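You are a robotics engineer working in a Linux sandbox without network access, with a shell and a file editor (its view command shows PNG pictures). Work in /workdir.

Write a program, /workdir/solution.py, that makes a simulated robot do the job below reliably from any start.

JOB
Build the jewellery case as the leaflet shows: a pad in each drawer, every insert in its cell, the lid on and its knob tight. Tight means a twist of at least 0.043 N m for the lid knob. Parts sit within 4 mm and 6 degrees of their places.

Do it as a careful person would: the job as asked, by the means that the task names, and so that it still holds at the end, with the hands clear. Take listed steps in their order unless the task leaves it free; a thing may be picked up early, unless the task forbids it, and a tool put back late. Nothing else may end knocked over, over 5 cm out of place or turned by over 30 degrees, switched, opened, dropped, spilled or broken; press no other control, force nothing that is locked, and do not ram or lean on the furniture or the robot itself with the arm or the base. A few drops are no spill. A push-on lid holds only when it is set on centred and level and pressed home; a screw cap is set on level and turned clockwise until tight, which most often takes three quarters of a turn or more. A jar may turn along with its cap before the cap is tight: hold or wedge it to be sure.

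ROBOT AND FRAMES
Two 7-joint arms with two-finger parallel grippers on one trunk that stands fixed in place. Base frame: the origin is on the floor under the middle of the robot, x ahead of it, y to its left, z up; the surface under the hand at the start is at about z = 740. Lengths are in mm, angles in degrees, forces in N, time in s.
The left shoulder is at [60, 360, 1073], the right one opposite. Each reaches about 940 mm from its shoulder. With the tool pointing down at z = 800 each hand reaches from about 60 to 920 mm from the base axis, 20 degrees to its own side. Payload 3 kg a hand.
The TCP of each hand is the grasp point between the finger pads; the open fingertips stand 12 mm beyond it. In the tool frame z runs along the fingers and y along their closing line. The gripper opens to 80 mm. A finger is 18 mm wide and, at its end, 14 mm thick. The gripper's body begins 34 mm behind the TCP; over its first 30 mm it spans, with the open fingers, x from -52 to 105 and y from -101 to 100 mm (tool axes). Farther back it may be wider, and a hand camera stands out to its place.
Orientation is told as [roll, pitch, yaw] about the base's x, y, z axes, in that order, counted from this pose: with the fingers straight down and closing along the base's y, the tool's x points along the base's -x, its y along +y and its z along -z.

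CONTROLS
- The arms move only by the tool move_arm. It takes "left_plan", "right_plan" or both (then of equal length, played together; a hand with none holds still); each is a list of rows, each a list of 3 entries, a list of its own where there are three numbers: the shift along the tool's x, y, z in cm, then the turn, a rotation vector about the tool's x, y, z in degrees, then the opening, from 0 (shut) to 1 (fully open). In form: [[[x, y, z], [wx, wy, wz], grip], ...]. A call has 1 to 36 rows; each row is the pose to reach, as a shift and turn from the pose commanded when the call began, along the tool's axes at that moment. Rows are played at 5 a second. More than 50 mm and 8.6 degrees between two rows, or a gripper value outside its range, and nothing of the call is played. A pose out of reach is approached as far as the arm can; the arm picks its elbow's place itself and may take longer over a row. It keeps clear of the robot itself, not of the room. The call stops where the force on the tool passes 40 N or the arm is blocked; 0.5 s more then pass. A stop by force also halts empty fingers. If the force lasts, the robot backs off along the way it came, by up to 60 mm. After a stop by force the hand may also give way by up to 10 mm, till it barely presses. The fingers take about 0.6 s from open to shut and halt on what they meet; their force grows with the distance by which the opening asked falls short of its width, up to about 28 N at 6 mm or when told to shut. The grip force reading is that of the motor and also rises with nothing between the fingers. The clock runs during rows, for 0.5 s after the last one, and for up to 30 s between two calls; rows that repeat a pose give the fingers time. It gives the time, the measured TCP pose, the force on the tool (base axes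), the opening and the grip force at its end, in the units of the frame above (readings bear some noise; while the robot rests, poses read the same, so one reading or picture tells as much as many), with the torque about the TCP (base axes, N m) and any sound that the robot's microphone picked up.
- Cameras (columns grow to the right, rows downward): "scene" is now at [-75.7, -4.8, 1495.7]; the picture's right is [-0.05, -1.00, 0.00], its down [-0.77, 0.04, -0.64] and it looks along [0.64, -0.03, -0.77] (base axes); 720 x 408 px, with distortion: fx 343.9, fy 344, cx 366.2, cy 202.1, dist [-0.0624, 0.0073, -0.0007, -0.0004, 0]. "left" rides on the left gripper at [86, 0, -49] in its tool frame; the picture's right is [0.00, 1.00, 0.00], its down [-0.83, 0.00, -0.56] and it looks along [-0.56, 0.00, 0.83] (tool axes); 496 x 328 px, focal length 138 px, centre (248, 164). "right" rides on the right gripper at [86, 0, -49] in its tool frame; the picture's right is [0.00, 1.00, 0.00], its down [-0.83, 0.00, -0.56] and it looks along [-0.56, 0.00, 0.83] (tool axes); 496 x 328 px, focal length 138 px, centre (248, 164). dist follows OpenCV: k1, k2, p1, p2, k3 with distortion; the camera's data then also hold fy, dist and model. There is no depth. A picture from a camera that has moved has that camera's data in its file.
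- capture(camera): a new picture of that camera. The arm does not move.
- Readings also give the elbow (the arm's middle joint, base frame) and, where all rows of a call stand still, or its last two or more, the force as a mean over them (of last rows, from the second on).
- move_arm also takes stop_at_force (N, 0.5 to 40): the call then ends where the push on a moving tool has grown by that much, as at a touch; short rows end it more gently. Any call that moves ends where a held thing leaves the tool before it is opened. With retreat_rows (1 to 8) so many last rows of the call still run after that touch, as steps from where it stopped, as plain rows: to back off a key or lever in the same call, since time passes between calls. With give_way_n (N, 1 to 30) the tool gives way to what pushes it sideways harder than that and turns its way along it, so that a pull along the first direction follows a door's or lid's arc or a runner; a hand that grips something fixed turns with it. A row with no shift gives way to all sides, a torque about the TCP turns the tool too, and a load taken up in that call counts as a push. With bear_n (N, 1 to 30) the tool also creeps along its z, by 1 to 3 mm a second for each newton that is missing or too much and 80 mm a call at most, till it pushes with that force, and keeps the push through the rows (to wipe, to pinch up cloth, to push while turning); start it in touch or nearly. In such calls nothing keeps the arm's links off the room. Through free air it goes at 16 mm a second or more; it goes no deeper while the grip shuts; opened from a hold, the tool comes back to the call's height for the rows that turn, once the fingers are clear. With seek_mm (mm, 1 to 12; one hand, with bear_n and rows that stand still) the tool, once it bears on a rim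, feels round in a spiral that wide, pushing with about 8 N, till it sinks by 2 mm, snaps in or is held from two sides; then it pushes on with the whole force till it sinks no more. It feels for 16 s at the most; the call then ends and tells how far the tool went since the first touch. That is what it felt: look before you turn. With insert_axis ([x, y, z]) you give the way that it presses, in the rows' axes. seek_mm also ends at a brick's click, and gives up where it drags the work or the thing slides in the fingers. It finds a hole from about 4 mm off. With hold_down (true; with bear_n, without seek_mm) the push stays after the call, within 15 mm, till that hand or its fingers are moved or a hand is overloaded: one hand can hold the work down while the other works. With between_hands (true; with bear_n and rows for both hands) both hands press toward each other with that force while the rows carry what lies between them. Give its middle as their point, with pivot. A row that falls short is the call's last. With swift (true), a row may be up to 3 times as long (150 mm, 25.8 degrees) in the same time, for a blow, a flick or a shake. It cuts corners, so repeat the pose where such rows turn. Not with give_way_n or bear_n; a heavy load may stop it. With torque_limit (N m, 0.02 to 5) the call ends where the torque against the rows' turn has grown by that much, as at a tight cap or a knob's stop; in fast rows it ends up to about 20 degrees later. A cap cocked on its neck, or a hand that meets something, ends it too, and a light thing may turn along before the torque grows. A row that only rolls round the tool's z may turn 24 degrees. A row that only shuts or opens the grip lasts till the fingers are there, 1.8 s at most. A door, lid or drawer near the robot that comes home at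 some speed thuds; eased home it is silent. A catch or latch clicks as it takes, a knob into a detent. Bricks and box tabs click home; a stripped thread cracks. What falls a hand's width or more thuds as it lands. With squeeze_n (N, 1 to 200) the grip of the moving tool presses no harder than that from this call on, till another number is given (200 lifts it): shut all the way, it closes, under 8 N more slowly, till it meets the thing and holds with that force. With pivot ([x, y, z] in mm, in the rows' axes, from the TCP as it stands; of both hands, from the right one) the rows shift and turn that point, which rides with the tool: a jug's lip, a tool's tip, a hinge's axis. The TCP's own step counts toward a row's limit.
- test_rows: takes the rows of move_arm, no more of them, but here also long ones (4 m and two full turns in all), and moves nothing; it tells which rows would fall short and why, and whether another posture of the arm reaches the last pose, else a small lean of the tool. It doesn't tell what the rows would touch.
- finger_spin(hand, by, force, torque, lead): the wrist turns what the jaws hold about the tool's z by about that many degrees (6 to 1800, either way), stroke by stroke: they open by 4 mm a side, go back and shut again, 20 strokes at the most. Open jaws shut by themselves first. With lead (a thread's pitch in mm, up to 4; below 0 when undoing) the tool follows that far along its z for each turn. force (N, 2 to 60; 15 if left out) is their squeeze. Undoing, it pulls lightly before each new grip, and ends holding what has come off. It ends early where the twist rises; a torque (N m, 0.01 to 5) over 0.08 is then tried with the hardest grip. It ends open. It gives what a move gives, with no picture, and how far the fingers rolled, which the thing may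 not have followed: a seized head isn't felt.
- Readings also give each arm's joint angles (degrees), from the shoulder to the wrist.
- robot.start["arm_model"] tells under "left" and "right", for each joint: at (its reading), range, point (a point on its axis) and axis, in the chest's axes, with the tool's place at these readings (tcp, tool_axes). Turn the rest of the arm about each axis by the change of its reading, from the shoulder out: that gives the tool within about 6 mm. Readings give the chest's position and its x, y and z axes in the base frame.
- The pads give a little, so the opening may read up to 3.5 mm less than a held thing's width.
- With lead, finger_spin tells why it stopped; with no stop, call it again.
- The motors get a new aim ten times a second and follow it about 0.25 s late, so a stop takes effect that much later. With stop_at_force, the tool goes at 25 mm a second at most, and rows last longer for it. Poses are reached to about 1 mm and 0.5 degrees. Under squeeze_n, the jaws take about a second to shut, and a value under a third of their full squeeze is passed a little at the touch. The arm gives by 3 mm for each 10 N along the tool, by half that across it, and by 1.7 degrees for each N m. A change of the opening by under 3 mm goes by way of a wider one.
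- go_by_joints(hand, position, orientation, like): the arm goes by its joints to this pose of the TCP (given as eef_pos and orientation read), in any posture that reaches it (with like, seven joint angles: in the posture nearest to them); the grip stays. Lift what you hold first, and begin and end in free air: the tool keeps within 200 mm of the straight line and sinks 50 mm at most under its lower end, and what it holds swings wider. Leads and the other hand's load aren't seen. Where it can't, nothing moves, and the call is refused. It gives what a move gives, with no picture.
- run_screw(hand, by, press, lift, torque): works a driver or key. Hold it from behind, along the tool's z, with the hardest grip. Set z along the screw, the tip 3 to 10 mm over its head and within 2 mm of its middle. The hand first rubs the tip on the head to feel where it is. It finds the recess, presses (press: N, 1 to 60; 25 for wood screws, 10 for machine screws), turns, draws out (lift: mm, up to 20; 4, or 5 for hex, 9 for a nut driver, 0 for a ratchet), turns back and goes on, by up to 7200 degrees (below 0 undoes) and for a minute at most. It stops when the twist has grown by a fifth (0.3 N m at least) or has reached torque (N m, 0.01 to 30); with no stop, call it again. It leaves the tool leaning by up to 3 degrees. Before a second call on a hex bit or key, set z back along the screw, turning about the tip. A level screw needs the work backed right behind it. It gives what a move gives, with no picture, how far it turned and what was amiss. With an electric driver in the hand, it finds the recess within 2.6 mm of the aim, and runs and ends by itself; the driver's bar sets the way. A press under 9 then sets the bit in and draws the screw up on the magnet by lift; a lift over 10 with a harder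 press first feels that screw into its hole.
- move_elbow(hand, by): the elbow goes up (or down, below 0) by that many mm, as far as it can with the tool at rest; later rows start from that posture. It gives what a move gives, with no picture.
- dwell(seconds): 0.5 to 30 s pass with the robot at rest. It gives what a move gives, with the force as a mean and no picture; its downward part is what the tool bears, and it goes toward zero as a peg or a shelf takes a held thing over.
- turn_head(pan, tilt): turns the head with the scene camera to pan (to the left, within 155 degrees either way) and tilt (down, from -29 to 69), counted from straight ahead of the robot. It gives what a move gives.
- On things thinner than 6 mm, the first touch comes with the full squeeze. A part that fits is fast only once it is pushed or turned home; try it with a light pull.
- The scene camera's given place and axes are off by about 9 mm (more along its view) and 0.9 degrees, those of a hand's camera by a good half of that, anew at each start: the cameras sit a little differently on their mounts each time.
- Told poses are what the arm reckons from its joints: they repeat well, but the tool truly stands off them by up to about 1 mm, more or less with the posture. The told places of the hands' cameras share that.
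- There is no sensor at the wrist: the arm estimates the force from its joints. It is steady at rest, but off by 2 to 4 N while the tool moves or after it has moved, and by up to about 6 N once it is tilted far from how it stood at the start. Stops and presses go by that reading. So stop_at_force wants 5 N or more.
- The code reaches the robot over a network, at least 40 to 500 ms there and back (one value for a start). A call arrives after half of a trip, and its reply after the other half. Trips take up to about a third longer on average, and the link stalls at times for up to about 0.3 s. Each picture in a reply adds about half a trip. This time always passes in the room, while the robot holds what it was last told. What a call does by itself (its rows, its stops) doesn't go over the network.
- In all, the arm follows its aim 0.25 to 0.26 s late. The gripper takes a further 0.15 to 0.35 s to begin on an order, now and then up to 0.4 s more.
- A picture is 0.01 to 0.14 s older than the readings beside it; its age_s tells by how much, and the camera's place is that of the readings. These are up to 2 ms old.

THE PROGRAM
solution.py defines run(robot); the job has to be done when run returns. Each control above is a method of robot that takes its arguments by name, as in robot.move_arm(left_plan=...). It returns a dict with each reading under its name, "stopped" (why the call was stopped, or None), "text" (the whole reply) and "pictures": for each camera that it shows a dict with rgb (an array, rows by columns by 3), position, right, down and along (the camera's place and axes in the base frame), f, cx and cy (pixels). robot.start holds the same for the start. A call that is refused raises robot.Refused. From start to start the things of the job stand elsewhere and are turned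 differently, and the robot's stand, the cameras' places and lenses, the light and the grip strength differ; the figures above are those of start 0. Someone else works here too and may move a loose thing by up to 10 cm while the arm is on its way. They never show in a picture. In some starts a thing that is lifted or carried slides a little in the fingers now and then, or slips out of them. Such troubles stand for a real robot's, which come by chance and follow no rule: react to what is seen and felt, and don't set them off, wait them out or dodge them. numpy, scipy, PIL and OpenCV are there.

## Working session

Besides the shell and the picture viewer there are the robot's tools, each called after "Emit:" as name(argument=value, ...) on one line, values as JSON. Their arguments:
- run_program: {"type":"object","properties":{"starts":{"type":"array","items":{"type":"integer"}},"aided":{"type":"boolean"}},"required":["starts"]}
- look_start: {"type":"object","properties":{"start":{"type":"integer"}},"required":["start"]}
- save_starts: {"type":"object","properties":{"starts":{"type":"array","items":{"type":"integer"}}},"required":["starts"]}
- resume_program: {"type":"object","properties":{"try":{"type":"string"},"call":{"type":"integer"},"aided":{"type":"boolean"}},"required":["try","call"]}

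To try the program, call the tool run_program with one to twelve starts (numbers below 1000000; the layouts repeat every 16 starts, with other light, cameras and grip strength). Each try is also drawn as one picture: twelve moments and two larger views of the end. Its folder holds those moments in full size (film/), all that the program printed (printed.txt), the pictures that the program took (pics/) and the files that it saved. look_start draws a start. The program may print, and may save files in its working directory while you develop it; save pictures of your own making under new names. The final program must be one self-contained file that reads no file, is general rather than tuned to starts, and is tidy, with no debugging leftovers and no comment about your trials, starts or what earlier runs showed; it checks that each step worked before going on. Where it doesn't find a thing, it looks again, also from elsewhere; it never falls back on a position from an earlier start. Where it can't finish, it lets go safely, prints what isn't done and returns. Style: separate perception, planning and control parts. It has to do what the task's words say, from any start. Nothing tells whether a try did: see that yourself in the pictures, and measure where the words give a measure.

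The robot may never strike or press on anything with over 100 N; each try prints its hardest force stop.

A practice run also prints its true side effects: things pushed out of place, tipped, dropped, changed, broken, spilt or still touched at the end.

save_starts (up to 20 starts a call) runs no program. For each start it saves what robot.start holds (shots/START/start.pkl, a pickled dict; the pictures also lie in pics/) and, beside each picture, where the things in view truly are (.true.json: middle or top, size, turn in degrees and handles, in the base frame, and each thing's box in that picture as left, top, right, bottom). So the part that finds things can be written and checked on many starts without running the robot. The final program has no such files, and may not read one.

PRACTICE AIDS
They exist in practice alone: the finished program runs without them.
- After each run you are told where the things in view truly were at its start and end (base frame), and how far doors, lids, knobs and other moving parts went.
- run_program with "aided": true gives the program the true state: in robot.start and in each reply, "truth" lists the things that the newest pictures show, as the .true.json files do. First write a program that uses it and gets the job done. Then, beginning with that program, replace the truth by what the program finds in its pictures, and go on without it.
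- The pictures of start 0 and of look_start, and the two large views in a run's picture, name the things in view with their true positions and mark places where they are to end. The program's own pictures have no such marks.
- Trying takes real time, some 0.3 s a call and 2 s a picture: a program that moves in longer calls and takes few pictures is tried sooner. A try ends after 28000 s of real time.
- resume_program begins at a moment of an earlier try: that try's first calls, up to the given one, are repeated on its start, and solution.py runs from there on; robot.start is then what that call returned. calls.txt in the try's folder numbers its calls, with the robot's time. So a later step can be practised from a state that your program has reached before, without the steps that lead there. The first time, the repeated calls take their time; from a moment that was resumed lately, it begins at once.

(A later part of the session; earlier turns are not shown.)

```bash
cd /workdir && sed -n 330,630p src/42_plan.py
```

```text
    def pose_cost(arm, tool, grasp, space, least=1.4):
        cost = arm.reach.cost(tool)
        return cost + space.cost(apply(tool, grasp.points), least) if cost < np.inf else cost

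    def picks(self, thing, grasps, space=None):
        """The ways to pick a thing up, as plans without a goal."""
        space = space or Space(self.bench, [thing.host or thing])
        least, misses = least_clearance(thing.shape), self.bench.misses
        plans = [Plan(grasp.cost + misses[thing, grasp] ** 2 / 4 + self.pose_cost(arm, grasp.on(thing), grasp, space, least), arm, thing, grasp, None)
                 for grasp in grasps for arm in self.arms]
        return sorted((plan for plan in plans if plan.cost < np.inf), key=lambda plan: plan.cost)

    def deliver(self, place, picks, space):
        """The best of the picks, completed by the seat in which it can put the thing, or None."""
        best = None
        for pick, seat in itertools.product(picks, place.seats()):
            if best is not None and pick.cost >= best.cost:
                break
            poses = place.way(pick.grasp, seat) + place.approaches()
            cost = pick.cost + max(self.pose_cost(pick.arm, place.host.pose @ pose @ pick.grasp.pose, pick.grasp, space) for pose in poses)
            if cost < (np.inf if best is None else best.cost):
                best = pick._replace(cost=cost, goal=seat)
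        return best

    def direct(self, thing, place):
        """The best way to take a thing to its place in one go (a drawer: first to its threshold), or None."""
        if not place.is_ready_for(thing):
            return self.put_down(self.picks(thing, MOVING_GRASPS[DRAWER]), place.threshold(), Space(self.bench, [thing]))
        picks = self.picks(thing, FITTING_GRASPS[thing.shape])
        return self.deliver(place, picks, Space(self.bench, [thing, place.host])) if picks else None

    def service(self, place):
        """The best arm and grasp with which to put a part in that place, or None."""
        picks = [Plan(0, arm, None, grasp, None) for arm in self.arms for grasp in FITTING_GRASPS[place.shape]]
        return self.deliver(place, picks, Space(self.bench, [place.host]))

    def serving_cost(self, place):
        return cost_of(self.service(place))

    def put_down(self, picks, pose, space):
        """The best of the picks with which the thing can be stood at a pose, or None."""
        costs = [self.pose_cost(pick.arm, pose @ pick.grasp.pose, pick.grasp, space, least_clearance(pick.thing.shape)) for pick in picks]
        return cheapest(pick._replace(cost=pick.cost + cost, goal=pose) for pick, cost in zip(picks, costs))

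    def free_spots(self, thing, reserved, wanted=40):
        """Poses on the table that leave room round the thing, the roomy and near ones first."""
        taken = np.zeros(WHOLE_TABLE.x.shape, np.uint8)
        for other in self.bench.things + reserved:
            if other is not thing and not other.rides(thing):
                WHOLE_TABLE.paint(taken, apply(other.pose, other.shape.vertices))
        room = np.minimum(ndimage.distance_transform_edt(taken == 0) * WHOLE_TABLE.cell, self.bench.ground.room)
        centres = np.c_[WHOLE_TABLE.x[::6, ::6].ravel(), WHOLE_TABLE.y[::6, ::6].ravel()]
        centres = centres[room[WHOLE_TABLE.cells(centres)] > thing.shape.size[:2].min() / 2 + 8]
        spots = []
        for yaw in range(0, 360, 30):
            outline = apply(turn(z=yaw), base_points(thing.shape))[:, :2]
            least = room[WHOLE_TABLE.cells(centres[:, None] + outline)].min(axis=1)
            costs = (wanted - least.clip(0, wanted)) / 8 + np.linalg.norm(centres - thing.position[:2], axis=1) / 200
            spots += [(cost, x, y, yaw) for cost, (x, y) in zip(costs[least > 10], centres[least > 10])]
        return sorted(spots)

    def move_aside(self, thing, reserved, onward=lambda: 0.0):
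        """A way to move a thing to the free spot at which onward() gives the least cost for going on, or None."""
        picks, start, best = self.picks(thing, MOVING_GRASPS[thing.shape])[:12], thing.pose, None
        space = Space(self.bench, [thing])
        for spot_cost, x, y, yaw in self.free_spots(thing, reserved) if picks else ():
            if spot_cost + picks[0].cost + 1 > cost_of(best):
                break
            thing.pose = standing(x, y, TABLE_Z, yaw)
            plan = self.put_down(picks, thing.pose, space)
            best = cheapest([best, plan and plan._replace(cost=spot_cost + plan.cost + onward())])
        thing.pose = start
        return best

    def set_down(self, held, spots):
        """A way to lay the thing of a plan on one of the free spots, as upright as its grasp allows, and its pose at rest."""
        space, (_, pose, rest) = Space(self.bench, [held.thing]), landing(held.thing.shape, held.grasp)
        near = (spot for spot in spots if 280 < np.linalg.norm(spot[1:3] - held.arm.reach.shoulder[:2]) < 660)
        for _, x, y, yaw in itertools.islice(near, 2500) if pose is not None else ():
            plan = self.put_down([held._replace(cost=0)], standing(x, y, 0, yaw) @ pose, space)
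            if plan and plan.cost < 0.4:
                return plan, standing(x, y, 0, yaw) @ rest
        return None

    def turn_over(self, thing, reserved):
        """The same for a fallen thing that has yet to be picked up, or None."""
        space, options = Space(self.bench, [thing], thing.centre), []
        for pick in self.picks(thing, loose_grasps(thing), space):
            tool = pick.grasp.on(thing)
            if all(self.pose_cost(pick.arm, make_pose(back * way_up(tool)) @ tool, pick.grasp, space) < np.inf for back in (12, 25, 40)):
                options.append(pick._replace(cost=pick.cost + landing(thing.shape, pick.grasp)[0]))
        spots = self.free_spots(thing, reserved, 90)
        note("options", len(options), [round(plan.cost, 1) for plan in sorted(options, key=lambda plan: plan.cost)[:3]])
        ways = (self.set_down(pick, spots) for pick in sorted(options, key=lambda plan: plan.cost)[:20])
        return next(filter(None, ways), None)

    def hand_over(self, divider, place):
        """For a divider that lies flat: one hand's plan to pinch its end and hold it out aslant, and the other's to take it to its place."""
        fine, space, options = Space(self.bench, [divider], divider.centre), Space(self.bench, [divider, place.host]), []
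        for end in (-1, 1):
            frame = level_frame(divider, np.cross(divider.pose[:3, 0] * end, UP))
            pinch = Grasp((6 - divider.shape.size[0] / 2, 0, -1.2), 0, divider.shape.height, frame=frame)
            grasp = Grasp((-end * max(0.0, 79 - divider.shape.size[0] / 2), 0, 12.5), 90 - 90 * end, 2.4)
            for give, spot, yaw, lean in itertools.product(self.picks(divider, [pinch], fine), MEETINGS, (-90, 90), (-55, -45, -35, 35, 45, 55)):
                taker, meeting = next(arm for arm in self.arms if arm is not give.arm), standing(*spot, yaw) @ turn(x=lean)
                giving, taking = meeting @ pinch.pose, meeting @ grasp.pose
                if giving[2, 2] < 0 < give.arm.reach.side * (giving - taking)[1, 3]:
                    cost = give.cost + give.arm.reach.cost(giving) + taker.reach.cost(taking) + (spot[2] - TABLE_Z) / 200
                    take = self.deliver(place, [Plan(cost, taker, divider, grasp, None)], space)
                    options += [(give._replace(goal=meeting), take)] * (take is not None)
        return min(options, key=lambda pair: pair[1].cost, default=None)

    def shove(self, thing, onward):
        """A way to push a thing over the table to where onward() gives the least cost for going on, or None."""
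        start, space, plans = thing.pose, Space(self.bench, [thing]), []
        ways, outline = self.picks(thing, SHOVES[thing.shape], space), base_points(thing.shape) + (0, 0, 2)
        for heading in np.array([(1, 0), (-1, 0), (0, 1), (0, -1)]):
            picks = [pick for pick in ways if pick.grasp.spot[:2] @ heading < -1][:8]
            for distance in range(20, 170, 10):
                goal = start @ shift(*heading * distance)
                picks, under = [pick for pick in picks if self.put_down([pick], goal, space)], apply(goal, outline)
                if not picks or space.cost(under) == np.inf or self.bench.ground.room_at(under).min() < 3:
                    break
                thing.pose, plan = goal @ shift(*heading * -10), self.put_down(picks, goal, space)
                plans.append(plan._replace(cost=plan.cost + onward() + distance / 100))
        thing.pose = start
        return cheapest(plans)

    def shove_free(self, thing):
        """A way to push a part to where it can be picked up, or None."""
        space = Space(self.bench, [thing])
        return self.shove(thing, lambda: cost_of(cheapest(self.picks(thing, MOVING_GRASPS[thing.shape], space))))

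    def movable(self, thing):
        return bool(self.picks(thing, MOVING_GRASPS[thing.shape]) or self.shove_free(thing))

    def room_for(self, thing, reserved, places):
        """A way to get a neighbour away that keeps the hand from a thing, the tallest first, or None.

        The case is only pushed, and no farther than its places can still be served."""
        surroundings = Thing(CASE_ROOM, standing(*thing.centre[:2], TABLE_Z, yaw_of(thing.pose)))
        for other in sorted(self.bench.loose(), key=lambda other: -other.shape.height):
            before = apart(other, thing)

            def onward():
                after = apart(other, thing)
                serving = sum(self.serving_cost(place) for place in places if place.host is other and place.shape is not DRAWER)
                return max(110 - after, 0) / 15 + serving if after > before + 8 else np.inf

            if other is not thing and overlap(other, thing) < 0.6 and before < (100 if other.shape is CASE else 60):
                plan = self.shove(other, onward) if other.shape is CASE else self.move_aside(other, reserved + [surroundings])
                if plan is not None:
                    return plan
        return None

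    def room_round(self, spots, yaw, with_lane):
        """How much bare table is left round the case, and round its lane, at each of the spots."""
        corners = list(itertools.product((-80, 0, 80), (85, 0, -160) if with_lane else (50, -50)))
        return self.bench.ground.room_at(spots[:, None] + corners @ turn(z=yaw)[:2, :2].T).min(axis=1)

    def stands_well(self, case, place):
        """Whether the place can be filled with the case where it is."""
        room = self.room_round(case.position[None, :2], yaw_of(case.pose), True)[0] if place.shape is DRAWER else 1
        return room > 0 and Planner(self.bench.without(self.in_lane(case, case.pose)), self.arms).serving_cost(place) < np.inf

    def rough_sites(self, case, with_lane):
        """Poses for the case on the bare table, those with the fewest things in the way first."""
        things = [thing for thing in self.bench.things if thing.host is None and thing is not case]
        outlines = [apply(thing.pose, base_points(thing.shape))[:, :2] for thing in things]
        centres = np.array(list(itertools.product(np.arange(360.0, 760, 20), np.arange(-260.0, 261, 20))))
        choices = [(case.position[None, :2], yaw_of(case.pose), 0.0)] + [(centres, yaw, 1.5) for yaw in range(0, 360, 15)]
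        sites = []
        for spots, yaw, cost in choices:
            axes = turn(z=yaw)[:2, :2]
            costs = cost + np.where(self.room_round(spots, yaw, with_lane) > 12, 0, np.inf)
            for arm in self.arms:
                costs = costs + (np.linalg.norm(spots - arm.reach.shoulder[:2], axis=1) - 620).clip(0) / 50
            for thing, outline in zip(things, outlines):
                local = (outline - spots[:, None]) @ axes
                beside = (np.abs(local) - CASE_SIZE[:2] / 2).max(axis=2).min(axis=1)
                blocks = (beside < 14) | with_lane & in_lane(local).any(axis=1)
                costs = costs + np.where(blocks, {RACK: np.inf, LID: 2.5}.get(thing.shape, 1.2), 0.3 * (beside < 45))
            sites += [(cost, x, y, yaw) for cost, (x, y) in zip(costs, spots) if cost < np.inf]
        return sorted(sites)

    def in_lane(self, case, site):
        """The loose things that lie where the drawers go in, with the case at that site."""
        return [thing for thing in self.bench.loose()
                if thing is not case and in_lane(apply(inverse(site) @ thing.pose, base_points(thing.shape))).any()]

    def in_the_way(self, case, site):
        """The loose things that lie on a site, or could not be picked up with the case on it."""
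        start, blockers = case.pose, []
        case.pose, margin = site, 0 if close(start, site, 5, 4) else 14
        for thing in self.bench.loose():
            local = apply(inverse(site) @ thing.pose, base_points(thing.shape))[:, :2]
            if thing is not case and ((np.abs(local) - CASE_SIZE[:2] / 2).max(axis=1).min() < margin
                                      or not self.picks(thing, FITTING_GRASPS[thing.shape]) and not self.movable(thing)):
                blockers.append(thing)
        case.pose = start
        return blockers

    def site_cost(self, case, site, places, with_lane):
        """How much work it is to do the places with the case at that site."""
        blockers = set(self.in_the_way(case, site) + self.in_lane(case, site) * with_lane)
        cleared = Planner(self.bench.without(blockers), self.arms)
        cost = sum({LID: 2.5}.get(thing.shape, 1.2) + 20 * (not self.movable(thing)) for thing in blockers)
        if not close(case.pose, site, 5, 4):
            move = cleared.put_down(cleared.picks(case, MOVING_GRASPS[CASE]), site, Space(cleared.bench, [case]))
            cost += 1.5 + cost_of(move)
        start, spare = case.pose, [thing for thing in cleared.bench.things if thing.host is None or thing.host.shape is RACK]
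        case.pose = site
        for place in places if cost < np.inf else ():
            thing = next((thing for thing in spare if thing.shape is place.shape), None)
            plan = thing and cleared.direct(thing, place)
            spare = [other for other in spare if other is not thing]
            cost += min(plan.cost, 3) / 3 if plan else 6 if place.shape in DIVIDERS else 1.2
            if place.host is case and (not plan or place.shape is DRAWER):
                cost += cleared.serving_cost(place)
            if cost == np.inf:
                break
        case.pose = start
        return cost

    def site(self, case, places, with_lane):
        """The best pose for the case in which to do the remaining places, or None."""
        tried, best = [], (np.inf, None)
        for _, x, y, yaw in self.rough_sites(case, with_lane):
            if len(tried) >= (14 if best[0] < 20 else 60):
                break
            if all(np.hypot(x - u, y - v) > 45 or abs(wrap(yaw - w)) > 25 for u, v, w in tried):
                tried.append((x, y, yaw))
                site = standing(x, y, TABLE_Z, yaw)
                best = min(best, (self.site_cost(case, site, places, with_lane), site), key=lambda pair: pair[0])
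        note("site", len(tried), best[0], None if best[1] is None else (best[1][:2, 3], yaw_of(best[1])))
        return best[1]

    def flight(self, arm, goal):
        """The corners of a way to the goal on which the empty hand clears everything."""
        points, space = hand_points(max(arm.opening, arm.grip)), Space(self.bench)
        level = 14 + max(pose[2, 3] - space.clearance(apply(pose, points)) for pose in [arm.aim] + arm.reach.leg(arm.aim, goal, 15))
        return [raised(pose, level - pose[2, 3]) for pose in (arm.aim, goal) if pose[2, 3] < level - 0.5] + [goal]

    def carriage(self, arm, goal):
        """Rows that carry a load to the goal without haste, no higher than need be and clear of the table's edge."""
        load, space = arm.load, Space(self.bench, [arm.load])
        under = apply(load.seat, base_points(load.shape))
        points = np.concatenate([hand_points(arm.opening), apply(load.seat, load.shape.vertices), under])
        line = [arm.aim] + arm.reach.leg(arm.aim, goal, 16)
        sideways, count = np.cross((goal - arm.aim)[:3, 3], UP), len(line)

        def bent(bulge):
            return [make_pose(sideways * bulge * np.sin(np.pi * k / (count - 1))) @ pose for k, pose in enumerate(line)]

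        def cost(bulge):
            below = np.concatenate([apply(pose, under) for pose in bent(bulge)])
            covered, edge = space.tight[WHOLE_TABLE.cells(below)] > TABLE_Z, self.bench.ground.room_at(below) < 20
            reach = max(arm.reach.cost(pose) for pose in bent(bulge))
            return covered.mean() + 3 * edge.mean() + 0.3 * abs(bulge) + 0.05 * min(reach, 100)

        poses = bent(min((0, 0.12, -0.12, 0.25, -0.25, 0.4, -0.4), key=cost))
        needs = np.array([pose[2, 3] - space.clearance(apply(pose, points)) + 12 for pose in poses])
        needs[[0, -1]] = np.maximum(needs[[0, -1]], (arm.aim[2, 3], goal[2, 3]))
        levels = (needs - 14 * (np.abs(np.subtract.outer(range(count), range(count))) - 1).clip(0)).max(axis=1)
        poses = [raised(pose, level - pose[2, 3]) for pose, level in zip(poses, levels)]
        return arm.reach.leg(arm.aim, poses[0], 14) + poses + arm.reach.leg(poses[-1], goal, 14)

    def vantages(self, arm, spot, height, top):
        """Poses from which the camera, that high over a spot, sees it from above and from three sides; the hand stays over the top."""
        space, points, poses = Space(self.bench, [arm.tool]), hand_points(FULL_OPENING), []
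        middle = arm.reach.wrist_middle + arm.reach.bearing(make_pose(spot))
        sense = np.copysign(1, arm.reach.wrist_turn(arm.aim))
        for turned, slant in ((115, 0.55), (0, 0.15), (0, 0.55), (-115, 0.55)):
            for extra, share in itertools.product((0, -25, 25, -50, 50), (1, 0.6)):
                pose = tool_pose((*spot[:2], max(spot[2] + height - 49, top + 35)), middle + sense * turned + extra)
                pose = pose @ shift(x=share * slant * height - 86)
                lift = max(0.0, 25 - space.clearance(apply(pose, points)))
                if lift < 70 and arm.reach.cost(raised(pose, lift)) < np.inf:
                    poses.append(raised(pose, lift))
                    break
        return poses

    def lookout(self, arm, tool, top, backs):
        """A pose over the given one, and drawn back from it, from which the camera looks nearly straight down at that spot."""
        level = tool_pose((*tool[:2, 3], max(top + 65, TABLE_Z + 110)), tool_yaw(tool))
        space, points = Space(self.bench, [arm.tool]), hand_points(FULL_OPENING)
        for axes, back in itertools.product((level[:3, :3], tool[:3, :3]), backs):
            look = make_pose((level @ shift(x=-back))[:3, 3], axes)
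            lift = max(0.0, 12 - space.clearance(apply(look, points)))
            if lift < 25 and arm.reach.cost(raised(look, lift)) < np.inf:
                break
        return raised(look, lift)

    def pressing_pose(self, arm, thing, spot):
        """The pose in which the shut fingertips touch a spot on a fitted part, or None if the hand can't get down there."""
        space, points = Space(self.bench, [thing.host.host or thing.host]), hand_points(0)
        poses = (tool_pose(spot + TIP * UP, tool_yaw(arm.aim) + yaw) for yaw in (0, 90, -90))
        return next((pose for pose in poses if arm.reach.cost(pose) + space.cost(apply(raised(pose, -2), points[:len(BODY_POINTS)])) < np.inf), None)
```

```bash
cd /workdir && cat lg.sh sm.sh; ls runs | tail -15; grep -n "SETBACK\|search\|aside\|fill" runs/030_start87/log.txt | head -70 | cut -c1-170
```

```text
#!/bin/bash
# lg.sh run [from-call] [to-call] [exclude-regex]
awk -v a=${2:-0} -v b=${3:-9999} '{c=substr($1,2)+0; if(substr($1,1,1)=="[" && c>=a && c<=b) print}' /workdir/runs/$1/log.txt | grep -v "CHECKPOINT\|${4:-arrive}" | sed 's/  */ /g; s/\[ /[/g; s/ \]/]/g; s/-0\. /0 /g; s/ 0\. / 0 /g;s/ 0\. / 0 /g; s/^\[\([0-9]*\) [0-9]*\]/\1/' | cut -c1-${W:-150}
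#!/bin/bash
# sm.sh batch : recoveries in short
for r in /workdir/runs/$1_start*; do echo "== ${r##*/} $(grep -c '] grip ' $r/log.txt) grips"; python - $r/log.txt <<'P'
import sys,re
forced=False; out=[]
for l in open(sys.argv[1]):
    m=re.match(r'\[(\d+) \d+\] (.*)',l)
    if not m: continue
    n,t=m.groups(); t=re.sub(r'\s+',' ',t).replace('[ ','[').replace(' ]',']')
    if t.startswith('FORCED'): forced=True
    elif t.startswith('DROPPED'): out.append('\n %s %s%s:'%(n,'' if forced else 'REAL ',t[8:t.index(' [')])); forced=False
    elif t.startswith('FOUND'):
        v=[float(x) for x in re.findall(r'-?\d+\.?\d*',t)]
        out.append(' [%s z%d t%d%s]'%(n,v[2]-740,v[3],' ?' if len(v)<8 else '' if max(abs(v[i]-v[i+4]) for i in range(3))<2.6 and abs(v[3]-v[7])<8 else ' true d%d z%d t%d'%(((v[0]-v[4])**2+(v[1]-v[5])**2)**.5,v[6]-740,v[7])))
    elif t.startswith('turn over'): out.append(' turn')
    elif t.startswith(('pick failed','STUCK','travel failed','STOPPED','EXC','refused')) or t.startswith('SETBACK') and 'slipped' not in t:
        s=' <%s %s>'%(n,t[:40])
        out.append(s)
    elif t.startswith('excess') and float(t.split()[-1])>2.6: out.append('\n %s %s'%(n,t))
s=''.join(out); print('\n'.join(x[:420] for x in s.split('\n') if x))
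P
done
028_start79
028_start80
029_start3
030_start81
030_start82
030_start83
030_start84
030_start85
030_start86
030_start87
030_start88
030_start89
030_start90
030_start91
030_start92
13:[23 54] aside drawer (3.83,right,[ 760. -175.])
26:[43 134] fill a pad in a drawer None
27:[43 134] aside drawer pad (3.40,left,[775. 125.])
34:[52 156] fill a pad in a drawer (0.88,left,[775. 125. 740.])
50:[68 192] fill a pad in a drawer None
51:[68 192] aside drawer pad (9.00,left,[490. 245.])
58:[77 218] fill a pad in a drawer (2.07,right,[490. 245. 740.])
76:[98 268] fill a pad in a drawer None
77:[98 268] aside drawer pad (5.48,left,[790. 140.])
84:[108 294] fill a pad in a drawer (1.04,left,[790. 140. 740.])
103:[127 336] fill a drawer in its bay (0.41,right,[ 759.98 -174.66  740.  ])
110:[137 362] search ring roll ()
111:[137 362] SETBACK something is in the drawer's way
337:[477 1327] fill a drawer in its bay (0.00,right,[ 700.23 -235.17  740.  ])
342:[481 1346] search stud pad ([ 579.71 -193.05  740.  ])
343:[481 1346] search ring roll ([ 632.05 -254.2   740.  ])
348:[488 1363] fill a drawer in its bay (0.40,right,[592.04 -59.58 740.  ])
373:[516 1414] fill a drawer in its bay (0.75,left,[690.98 225.02 740.  ])
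380:[526 1442] fill a drawer in its bay (0.40,right,[541.2  -72.27 740.  ])
409:[559 1507] fill a drawer in its bay None
410:[559 1507] aside drawer (1.69,left,[535. 245.])
417:[570 1539] fill a drawer in its bay (1.12,right,[535. 245. 740.])
426:[581 1572] fill a drawer in its bay (0.40,right,[648.73 -40.96 740.  ])
452:[610 1624] fill the long divider (0.00,left,[695.22 410.68 745.  ])
469:[628 1672] fill a short divider (0.00,left,[710.16 382.57 745.  ])
486:[645 1713] fill a short divider (0.00,left,[724.66 353.84 745.  ])
504:[663 1754] fill a ring roll (1.00,right,[ 632.05 -254.2   740.  ])
523:[687 1808] fill a ring roll None
524:[687 1808] aside ring roll (1.77,right,[ 670. -445.])
531:[696 1828] fill a ring roll (1.00,right,[ 670. -445.  740.])
550:[717 1877] fill a ring roll None
551:[717 1877] aside ring roll (1.10,right,[ 640. -445.])
558:[726 1896] fill a ring roll (0.00,right,[ 640. -445.  740.])
577:[748 1947] fill a stud pad (0.00,right,[ 579.71 -193.05  740.  ])
586:[757 1970] SETBACK the stud pad slipped out of the fingers
599:[774 2010] fill a stud pad (0.00,right,[ 575.33 -101.58  740.  ])
614:[790 2046] fill a stud pad (1.58,right,[ 782.41 -490.28  740.  ])
623:[800 2076] SETBACK the stud pad slipped out of the fingers
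636:[817 2116] fill a stud pad (0.00,right,[ 621.27 -181.55  740.  ])
645:[826 2141] SETBACK the stud pad slipped out of the fingers
658:[843 2181] fill a stud pad (0.00,right,[ 620.85 -116.61  740.  ])
674:[860 2220] fill a watch pillow (0.00,right,[ 561.56 -257.59  740.  ])
681:[866 2236] fill a watch pillow (0.00,right,[ 559.4 -258.4  740. ])
700:[886 2283] fill a watch pillow (0.11,right,[ 567.8  -390.15  740.  ])
707:[892 2299] fill a watch pillow (0.12,right,[ 566.31 -388.58  740.  ])
727:[914 2353] fill the lid (1.02,right,[ 822.01 -383.52  740.  ])
746:[936 2402] fill the knob (0.00,right,[ 629.4  -360.54  740.  ])
```

```bash
cd /workdir && cat src/20_models.py; cat dev/lib.py
```

```text
# ========================================================================================== models

TABLE_Z = 740.0
TIP = 12.0              # the fingertips stand this far beyond the TCP
FULL_OPENING = 80.0


class Shape:
    """A kind of part: its solids, its main colour and the turns about z that leave it the same."""

    def __init__(self, name, solids, colour=None, symmetry=(0, 180)):
        self.name, self.solids, self.colour, self.symmetry = name, solids, colour, symmetry
        self.vertices = np.concatenate([solid.vertices for solid in solids])
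        self.size = np.ptp(self.vertices, axis=0)
        self.height, self.middle = self.size[2], np.array([0, 0, self.size[2] / 2])
        self.radius = np.linalg.norm(self.vertices[:, :2], axis=1).max()


class Thing:
    """A shape at a pose. A thing with a host (a drawer, the case, a hand) rides with it."""

    def __init__(self, shape, pose, host=None):
        self.shape, self.host, self.seat = shape, host, pose

    @property
    def pose(self):
        return self.seat if self.host is None else self.host.pose @ self.seat

    @pose.setter
    def pose(self, pose):
        self.seat = pose if self.host is None else inverse(self.host.pose) @ pose

    @property
    def position(self):
        return self.pose[:3, 3]

    @property
    def centre(self):
        return apply(self.pose, self.shape.middle)

    @property
    def carried(self):
        return self.host is not None and (self.host.shape.name == "hand" or self.host.carried)

    def ride(self, host):
        pose = self.pose
        self.host = host
        self.pose = pose

    def rides(self, other):
        return self.host is not None and (self.host is other or self.host.rides(other))


CASE_SIZE = np.array([167.8, 109.8, 68.6])
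TRAY_FLOOR, SLOT_X, SLOT_WIDTH = 38.6, 26.5, 4.0
BAY_FLOOR, BAY_PITCH = 3.0, 55.0
DRAWER_SIZE, DRAWER_FLOOR = np.array([50.4, 105.8, 28.8]), 2.0
LID_TOP, STUD_TOP, LID_SKIRT = 12.6, 21.5, 9.6
KNOB_HOME, THREAD_PITCH, THREAD_LENGTH = 13.0, 0.8, 3.1


def case_shape():
    length, width, height = CASE_SIZE
    x, y, lining = length / 2 - 3, width / 2 - 3, (TRAY_FLOOR, height - 0.9)
    solids = frame((length, width), (2 * x, 2 * y), (0, height), "red") + [box(2 * x, 2 * y, (0, TRAY_FLOOR), "cream")]
    near, far = SLOT_X - SLOT_WIDTH / 2, SLOT_X + SLOT_WIDTH / 2
    for side in (-1, 1):
        for piece in ((-x, -far), (-near, near), (far, x)):
            solids.append(box(piece, sorted((side * y, side * (y - 3))), lining, "cream"))
        for piece in ((3 - y, -SLOT_WIDTH / 2), (SLOT_WIDTH / 2, y - 3)):
            solids.append(box(sorted((side * x, side * (x - 3))), piece, lining, "cream"))
    return Shape("case", solids, "red", (0,))


def drawer_shape():
    width, length, height = DRAWER_SIZE
    inner = (width - 3.5, length - 3.5)
    solids = frame((width, length), inner, (0, height), "red") + [box(*inner, (0, DRAWER_FLOOR), "grey")]
    solids += frame(inner, (inner[0] - 0.4, inner[1] - 0.4), (DRAWER_FLOOR, 16), "grey")
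    for profile in ([(3, 0), (3, 6.8)], [(5.9, 6.8), (5.9, 10.7)]):
        handle = turned_body(profile, "wood", 16).vertices
        solids.append(Solid(apply(shift(0, -length / 2, 14.7) @ turn(x=90), handle), "wood"))
    return Shape("drawer", solids, "red", (0,))


def lid_shape():
    solids = frame((174, 117), (153.4, 96.4), (LID_TOP - 3, LID_TOP), "red")
    solids += frame((174, 117), (169, 112), (0, LID_TOP - 3), "red")
    solids += [turned_body([(7.6, 12.4), (7.6, 13.0)], "wood"),
               turned_body([(2.5, 13.0), (2.5, STUD_TOP - 2), (0.7, STUD_TOP)], "wood", 12)]
    return Shape("lid", solids, "red")


def knob_shape():
    solids = [turned_body([(6.9, 0), (6.9, 10.9)], "wood"),
              turned_body([(10.6, 10.9), (11.6, 11.9), (11.6, 21.9), (10.6, 22.9)], "wood")]
    return Shape("knob", solids, "wood", (0, 90, 180, 270))


def roll_shape():
    arc = [(7.25 * np.cos(a), 12.2 + 4.5 * np.sin(a)) for a in np.linspace(0, np.pi, 9)]
    section = [(-7.25, 0), (7.25, 0)] + arc
    return Shape("ring roll", [Solid([(x, y, z) for x in span(48.1) for y, z in section], "dark")], "dark")


def pillow_shape():
    size, radius = np.array([48.6, 46.3, 25.8]), 7.3
    angles = np.linspace(0, np.pi / 2, 4)
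    corner = np.array([(np.cos(e) * np.cos(a), np.cos(e) * np.sin(a), np.sin(e)) for e in angles for a in angles])
    vertices = np.concatenate([(size / 2 - radius + radius * corner) * signs
                               for signs in itertools.product((-1, 1), repeat=3)])
    return Shape("watch pillow", [Solid(np.unique(vertices.round(4), axis=0) + (0, 0, size[2] / 2), "pillow")], "pillow")


def hand_shape(opening):
    """The fingers and the gripper's body, a little larger than they are, in the tool frame."""
    outline = [(11, -2, 15), (11, 16, 15), (13, -2, -10), (13, 20, -10), (14, -2, -40), (14, 30, -40)]
    fingers = [Solid([(sign * x, side * (opening / 2 + y), z) for sign in (-1, 1) for x, y, z in outline], "hand")
               for side in (-1, 1)]
    return Shape("hand", fingers + [box((-52, 24), 210, (-100, -31), "hand")])


CASE, DRAWER, LID, KNOB = case_shape(), drawer_shape(), lid_shape(), knob_shape()
ROLL, PILLOW = roll_shape(), pillow_shape()
PAD = Shape("drawer pad", [box(45.0, 100.4, (0, 15.7), "dark")], "dark")
STUD_PAD = Shape("stud pad", [box(47.9, 45.7, (0, 15.8), "blue")], "blue")
LONG_DIVIDER = Shape("long divider", [box(160.0, 2.4, (0, 28), "wood")], "wood")
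SHORT_DIVIDER = Shape("short divider", [box(102.3, 2.4, (0, 28), "wood")], "wood")
DIVIDERS = (LONG_DIVIDER, SHORT_DIVIDER)
RACK = Shape("rack", [box(84.4, 94.7, (0, 15), "wood")], "wood", (0,))
RACK_SEATS = [(LONG_DIVIDER, shift(0, 32, 5)), (SHORT_DIVIDER, shift(0, 0, 5)), (SHORT_DIVIDER, shift(0, -32, 5))]
FULL_RACK = Shape("full rack", RACK.solids + [Solid(apply(seat, shape.vertices), "wood") for shape, seat in RACK_SEATS],
                  "wood", (0,))
import sys,time,glob,json,pickle,os
for f in sorted(glob.glob('/workdir/src/*.py')): exec(compile(open(f).read(),f,'exec'))
exec(open('/workdir/dev/vis.py').read())
def rd(r,n):
    return make_pose(r[n+'_eef_pos'],Rotation.from_euler('xyz',r[n+'_orientation'],degrees=True).as_matrix())@TOOL_DOWN
def survey(s,run='006'):
    d=pickle.load(open(glob.glob(f'/workdir/runs/{run}*_start{s}/survey.pkl')[0],'rb')); st=d['start']
    cams={n:Camera(st['pictures'][n],rd(st,n)) for n in('left','right')}
    vs=[]
    for v in sorted(d['views'],key=lambda v:abs(tool_yaw(v['pose']))+abs(v['pose'][1,3])/100):
        w=View(v['pic'],cams[v['arm']],v['pose'],v['op'],Bench()); w.raw=v; vs.append(w)
    return vs,cams,st
def truth(s):
    return json.load(open(glob.glob(f'/workdir/shots/{s%16}/pics/*scene.true.json')[0]))['things']
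SH={x.name:x for x in(CASE,LID,KNOB,FULL_RACK,DRAWER,PAD,ROLL,STUD_PAD,PILLOW,RACK,LONG_DIVIDER,SHORT_DIVIDER)}
def solved(s):
    vs,cams,st=survey(s); a,b=pickle.load(open(f'/workdir/tmp/found{s}.pkl','rb'))
    for n in cams: cams[n].mount=b[n]
    return vs,cams,st,[Thing(SH[n],p) for n,p in a]
def g8(a,lo=0,hi=1): return cv2.cvtColor((soft(a,lo,hi)*255).astype(np.uint8)[::-1,::-1].copy(),cv2.COLOR_GRAY2BGR)
def note(*a): pass
class FakeArm:
    def __init__(s,st,n): s.name=n; s.reach=Reach(st,n)
def bench(s):
    a,g,st=pickle.load(open(f'/workdir/tmp/bench{s}.pkl','rb')); th=[Thing(SH[n],p) for n,p,h in a]
    for t,(n,p,h) in zip(th,a): t.host=None if h is None else th[h]
    G=Ground.__new__(Ground); G.__dict__=g
    return Bench(th,G),st
def look(run,n,after=False):
    d=pickle.load(open(f'/workdir/runs/{run}/look{n:03d}.pkl','rb'))
    c=Camera.__new__(Camera); c.__dict__=d['cam']
    th=pickle.load(open(f'/workdir/runs/{run}/look{n:03d}.after','rb')) if after else d['things']
    th=[Thing(SH[a],p) for a,p in th]; tool=Thing(hand_shape(80),d['pose'])
    for k,h in enumerate(d.get('hosts',())):
        if h is not None: th[k].ride(tool if h<0 else th[h])
    b=Bench(th,ground(run)); v=View(d['pic'],c,d['pose'],d['op'],b); v.raw=d; v.bench=b
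    return v,th
def raw(v,sc=1): return cv2.resize(np.asarray(v.raw['pic']['rgb'])[:,:,2::-1].copy(),None,fx=sc,fy=sc,interpolation=cv2.INTER_CUBIC)
def survey2(run,n=10):
    "fresh (uncalibrated) survey views of a run"
    cams={}; vs=[]
    for k in range(n):
        d=pickle.load(open(f'/workdir/runs/{run}/look{k:03d}.pkl','rb'))
        if d['arm'] not in cams:
            c=Camera.__new__(Camera); c.told_mount=c.mount=d['cam']['told_mount']; c.table_colour=None; cams[d['arm']]=c
        v=View(d['pic'],cams[d['arm']],d['pose'],d['op'],Bench()); v.raw=d; vs.append(v)
    return vs,cams

class _U(pickle.Unpickler):
    def persistent_load(self,i): return None if i=='robot' else globals()[i[6:]] if i.startswith('class ') else SH[i]
def state(run,call=None):
    fs=sorted(glob.glob(f'/workdir/runs/{run}/state*.pkl'),key=lambda f:int(f.split('state')[1][:-4]))
    b=_U(open(fs[0] if call is None else f'/workdir/runs/{run}/state{call}.pkl','rb')).load()[0]; b.bench.__dict__.setdefault('misses',collections.Counter()); return b
_G={}
def ground(run):
    if run not in _G:
        try: _G[run]=state(run).bench.ground
        except Exception: _G[run]=None
    return _G[run]
def _told(r): return ''
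def checkpoint(b): pass
```

```bash
cd /workdir && W=170 ./lg.sh 030_start87 127 190 "JOINTS\|arrive"; W=170 ./lg.sh 030_start87 440 490 "JOINTS\|arrive"
```

```text
127 fill a drawer in its bay (0.41,right,[759.98 -174.66 740.])
130 standing drawer 0.96 [0.54 -0.36 0 0 0 -0.18] v24
132 feel [0.34 -0.02 -27.9] [0.4 -0.6 -27.5] [-2.1 -0.6 0.4] False
133 grip drawer 49.80 50.40 6.10
135 feel [-0.64 0.36 -16.7] [0. 0.2 -3.9] [-1.1 -0.6 -1.3] True
137 search ring roll ()
137 SETBACK something is in the drawer's way
139 feel [1.45 -0.53 -24.] [0.6 0 -0.7] [-0.6 -0.5 -0.6] True
150 fallen 129.04 0.91 ([696.75 -236.16 763.99],11.64)
158 fallen 243.83 0.91 ([696.43 -236.28 764.93],10.91)
158 options 134 (0.70,0.70,0.70)
158 turn over drawer right [0. 0 -9.85] lean 3.40 10.38 tilt 10.91 0.00 0.00 [700. -235.]
162 feel [-1.22 2.16 -41.71] [-1.1 2.1 -41.7] [-0.5 -2.6 -0.2] False
163 grip drawer 50.50 50.40 8.00
166 feel [-0.33 -0.56 -25.05] [0.2 -0.4 -15.4] [-0.6 -1.2 0.4] True
177 fallen 129.21 0.92 ([700.82 -235.16 763.51],10.93)
185 fallen 247.25 0.90 ([700.62 -235.18 764.37],10.04)
185 options 140 (0.70,0.70,0.70)
185 turn over drawer right [0. 0 -9.47] lean 3.25 9.50 tilt 10.04 0.00 0.00 [700. -235.]
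188 feel [-1.1 1.98 -40.] [-1.2 1.8 -40.1] [-1.4 -1.1 -0.1] False
189 grip drawer 50.20 50.40 7.80
442 fallen 140.17 0.84 ([699.99 -235.1 759.98],6.99)
450 fallen 254.92 0.81 ([700.08 -234.55 758.59],3.98)
450 options 162 (0.60,0.60,0.60)
450 turn over drawer right [0. 0 -9.87] lean 1.42 3.72 tilt 3.98 0.00 0.00 [700. -235.]
454 feel [-0.44 0.78 -36.38] [0.2 0.7 -36.8] [-0.9 -0.3 0.9] False
455 grip drawer 50.20 50.40 8.50
458 feel [0.84 -0.58 -25.38] [1. -0.6 -20.7] [-2.4 -0.1 -0.2] True
469 fallen 148.92 0.91 ([700.47 -234.92 754.4],0.00)
477 fallen 284.77 0.78 ([700.23 -235.17 754.4],0.00)
477 fill a drawer in its bay (0.00,right,[700.23 -235.17 740.])
478 wound (41.40,48.10,-81.10,109.30,51.40,70.90,32.60)
479 unwound right (-9.70,14.40,-16.80,112.70,5.10,53.60,61.70)
481 standing drawer 0.85 [0.04 0.43 0 0 0 0.32] v130
481 search stud pad ([579.71 -193.05 740.])
481 search ring roll ([632.05 -254.2 740.])
483 feel [0.12 0.61 -26.8] [0.1 1.4 -26.4] [-2.1 -2.5 0.6] False
484 grip drawer 49.50 50.40 6.70
486 feel [0.96 -0.66 -12.] [1.4 -0.5 -11.8] [-0.5 -1.6 2.9] False
488 fill a drawer in its bay (0.40,right,[592.04 -59.58 740.])
490 standing case 0.85 [0.83 0.36 0 0 0 -0.04] v131
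```

```bash
cd /workdir && W=150 ./lg.sh 030_start84 280 360 "JOINTS\|arrive" | head -70; ls runs/030_start84 | grep state | tr '\n' ' '; cat dev/force.py dev/e7.py
```

```text
281 feel [0. 0 -38.4] [0.7 0.5 -34.6] [-0.4 -0.1 0.5] True
281 excess long divider 0.80
282 fill a short divider (0.00,left,[633.74 304.29 745.])
284 standing case 0.94 [-0.52 -0.64 0 0 0 -0.03] v51
287 measure rack 0.90 [0.36 0.36 0 0 0 -0.27] v52
287 measure short divider 0.94 [0 -0.06 0 0.01 0 0.05] v52
289 feel [0.7 0.3 -21.5] [0.9 0.3 -22.1] [-0.2 -0.7 1.6] False
290 grip short divider 1.80 2.40 29.10
293 measure case 0.88 [-0.06 -0.19 0 0 0 0.33] v53
296 feel [0 0 -43.87] [0.9 0 -10.6] [0.5 -1.9 0.1] True
297 seek [521.2 54.4 827.8] [-3.3 -0.2 9.3] (left joints allow a turn about the tool's z of: [100.0, -300.0],the left tool went since the first touch:
298 short 25.59
300 feel [-0.55 -0.17 -23.7] [0.7 -0.1 -21.] [0.9 2.8 5.] False
302 fill a short divider (0.00,left,[655. 80. 740.])
304 standing case 0.92 [-0.8 -0.99 0 0 0 0.56] v54
306 standing short divider 0.00 [0. 0 0 0 0 0.] v55
306 search short divider ([680.52 77.81 740.])
306 fill a short divider (0.00,left,[680.52 77.81 740.])
308 standing case 0.94 [-0.04 -0.16 0 0 0 0.02] v56
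310 standing short divider 0.82 [0 3.87 0 0 0 0.26] v57
312 feel [-0.15 -0.09 -21.3] [0.3 0.3 -20.7] [-0.5 -0.8 0.6] False
313 grip short divider 0.00 2.40 21.30
314 pick failed
315 fill a short divider (0.00,left,[683.85 75.84 740.])
317 standing case 0.97 [0.43 1.18 0 0 0 0.02] v58
317 search short divider ([652.52 67.51 740.])
317 fill a short divider (0.00,left,[635.17 272.68 745.])
320 standing case 0.91 [-0.33 -0.93 0 0 0 -0.01] v59
323 measure rack 0.88 [-0.17 -0.2 0 0 0 0.17] v60
323 measure short divider 0.75 [0. 0.43 0 -0.05 0 -0.15] v60
325 feel [-0.2 0.05 -21.5] [0.1 0.4 -21.3] [1.9 0.1 0.1] False
326 grip short divider 1.80 2.40 29.50
329 measure case 0.87 [-0.28 -0.41 0 0 0 0.24] v61
333 feel [0 0 -44.] [0. -0.2 -40.6] [1.3 0.3 0.9] True
333 short 0.37
337 feel [0. 0 -39.] [-0.9 -1.8 -35.2] [1.4 -1.2 2.1] True
337 excess short divider 0.80
338 fill a short divider (1.00,left,[652.52 67.51 740.])
340 standing case 0.95 [0.07 0.08 0 0 0 -0.18] v62
342 standing short divider 0.00 [0. 0 0 0 0 0.] v63
342 search short divider ([678.05 72.82 740.])
342 fill a short divider (0.00,left,[678.05 72.82 740.])
344 standing case 0.97 [0.02 0.1 0 0 0 0.01] v64
346 standing short divider 0.88 [0. 3.44 0 0 0 0.17] v65
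348 feel [-0.48 -0.07 -21.7] [-0.1 0.5 -21.3] [0. -1.4 0.4] False
349 grip short divider 0.00 2.40 22.60
350 pick failed
351 fill a short divider (0.00,left,[681. 71.07 740.])
353 standing case 0.95 [0.05 0.87 0 0 0 0.01] v66
353 search short divider ([651.93 72.29 740.])
353 fill a short divider (1.00,left,[651.93 72.29 740.])
355 standing case 0.94 [-0.08 -0.03 0 0 0 -0.03] v67
357 standing short divider 0.40 [0. 0.89 0 0 0 -0.14] v68
357 search short divider ([676.85 71.45 740.])
357 fill a short divider (0.00,left,[676.85 71.45 740.])
359 standing case 0.94 [0.08 -0.1 0 0 0 0.02] v69
359 search short divider ([650.57 69.45 740.])
359 fill a short divider (1.01,left,[650.57 69.45 740.])
state108.pkl state117.pkl state121.pkl state140.pkl state150.pkl state168.pkl state184.pkl state194.pkl state210.pkl state226.pkl state23.pkl state237.pkl state250.pkl state266.pkl state282.pkl state298.pkl state302.pkl state306.pkl state315.pkl state317.pkl state33.pkl state338.pkl state342.pkl state351.pkl state353.pkl state357.pkl state359.pkl state363.pkl state365.pkl state369.pkl state371.pkl state375.pkl state377.pkl state381.pkl state383.pkl state387.pkl state389.pkl state393.pkl state395.pkl state399.pkl state401.pkl state405.pkl state407.pkl state411.pkl state413.pkl state417.pkl state419.pkl state42.pkl state423.pkl state425.pkl state429.pkl state431.pkl state435.pkl state52.pkl state72.pkl state81.pkl state98.pkl 
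FORCE, LATE = {}, 0.3
_rng = np.random.default_rng(int(time.time() * 1000) % 100000 + os.getpid())
_move, _step, _once = Handler.move, Builder.step, set()
Builder.step = lambda self, place: (_S.__setitem__('place', id(place)), _step(self, place))[1]
def _dev_move(self, arm, goal, grip=None, rest=0):
    if arm.load is not None and gap(arm.aim, goal)[0] > 60 and self.bench.lost is None and (_S.get('place'), arm.load.shape) not in _once and _rng.random() < FORCE.get(arm.load.shape.name, 0):
        _once.add((_S.get('place'), arm.load.shape))
        rows = self.planner.carriage(arm, goal); n = len(rows)
        k = int(_rng.integers(max(3, n - 12), n)) if _rng.random() < LATE else int(_rng.integers(3, max(4, n - 6)))
        rows = rows + [rows[-1]] * 4
        if k > 28: arm.play(rows[:k - 20]); rows = rows[k - 20:]; k = 20
        steps = [to_vector(inverse(arm.aim) @ pose) for pose in rows[:k + 5]]
        plan = [[(s[:3] / 10).tolist(), s[3:].tolist(), 0 if i < k else min(1, (arm.grasp.width + 14) / 80)] for i, s in enumerate(steps)]
        note("FORCED", arm.load, k, n, (rows[k + 1] @ arm.load.seat)[:3, 3])
        arm.read(arm.robot.move_arm(**{arm.name + "_plan": plan})); arm.aim = arm.pose; arm.grip = arm.opening
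        opening, arm.opening = arm.opening, 0.0
        try: arm.check_load()
        finally: arm.opening = opening
    return _move(self, arm, goal, grip, rest)
Handler.move = _dev_move

import copy
FORCE.update({"drawer pad": 0.2, "drawer": 0.2, "long divider": 0.4, "short divider": 0.3, "ring roll": 0.4, "stud pad": 0.6, "watch pillow": 0.6, "lid": 0.5, "knob": 1.0, "case": 0.2}); LATE = 0.2
def experiment(b):
    for _ in range(4):
        try:
            b.build(); break
        except Stuck as why:
            note("STUCK", why); print("stuck:", why)
            thing, b.bench.lost = b.bench.lost, None
            if not b.places or thing is None or thing.shape in (CASE, DRAWER, LID): break
            next(p for p in b.open_places() if p.shape is thing.shape).part = thing
            thing.ride(Thing(KNOB, np.eye(4)))
    b.withdraw()
_fl = Handler.find_lost
def _dev_find(self):
    try: _fl(self)
    finally:
        t = self.bench.lost; tr = _S["reply"].get("truth") or []; tr = tr["things"] if isinstance(tr, dict) else tr
        c = [i for i in tr if "centre" in i and t.shape.name in i["name"]]
        best = min(c, key=lambda i: np.linalg.norm(t.centre - i["centre"]), default=None)
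        note("FOUND", t, t.centre, tilt_of(t.pose), "true", best and (best["centre"], best["tilt"]))
Handler.find_lost = _dev_find
```

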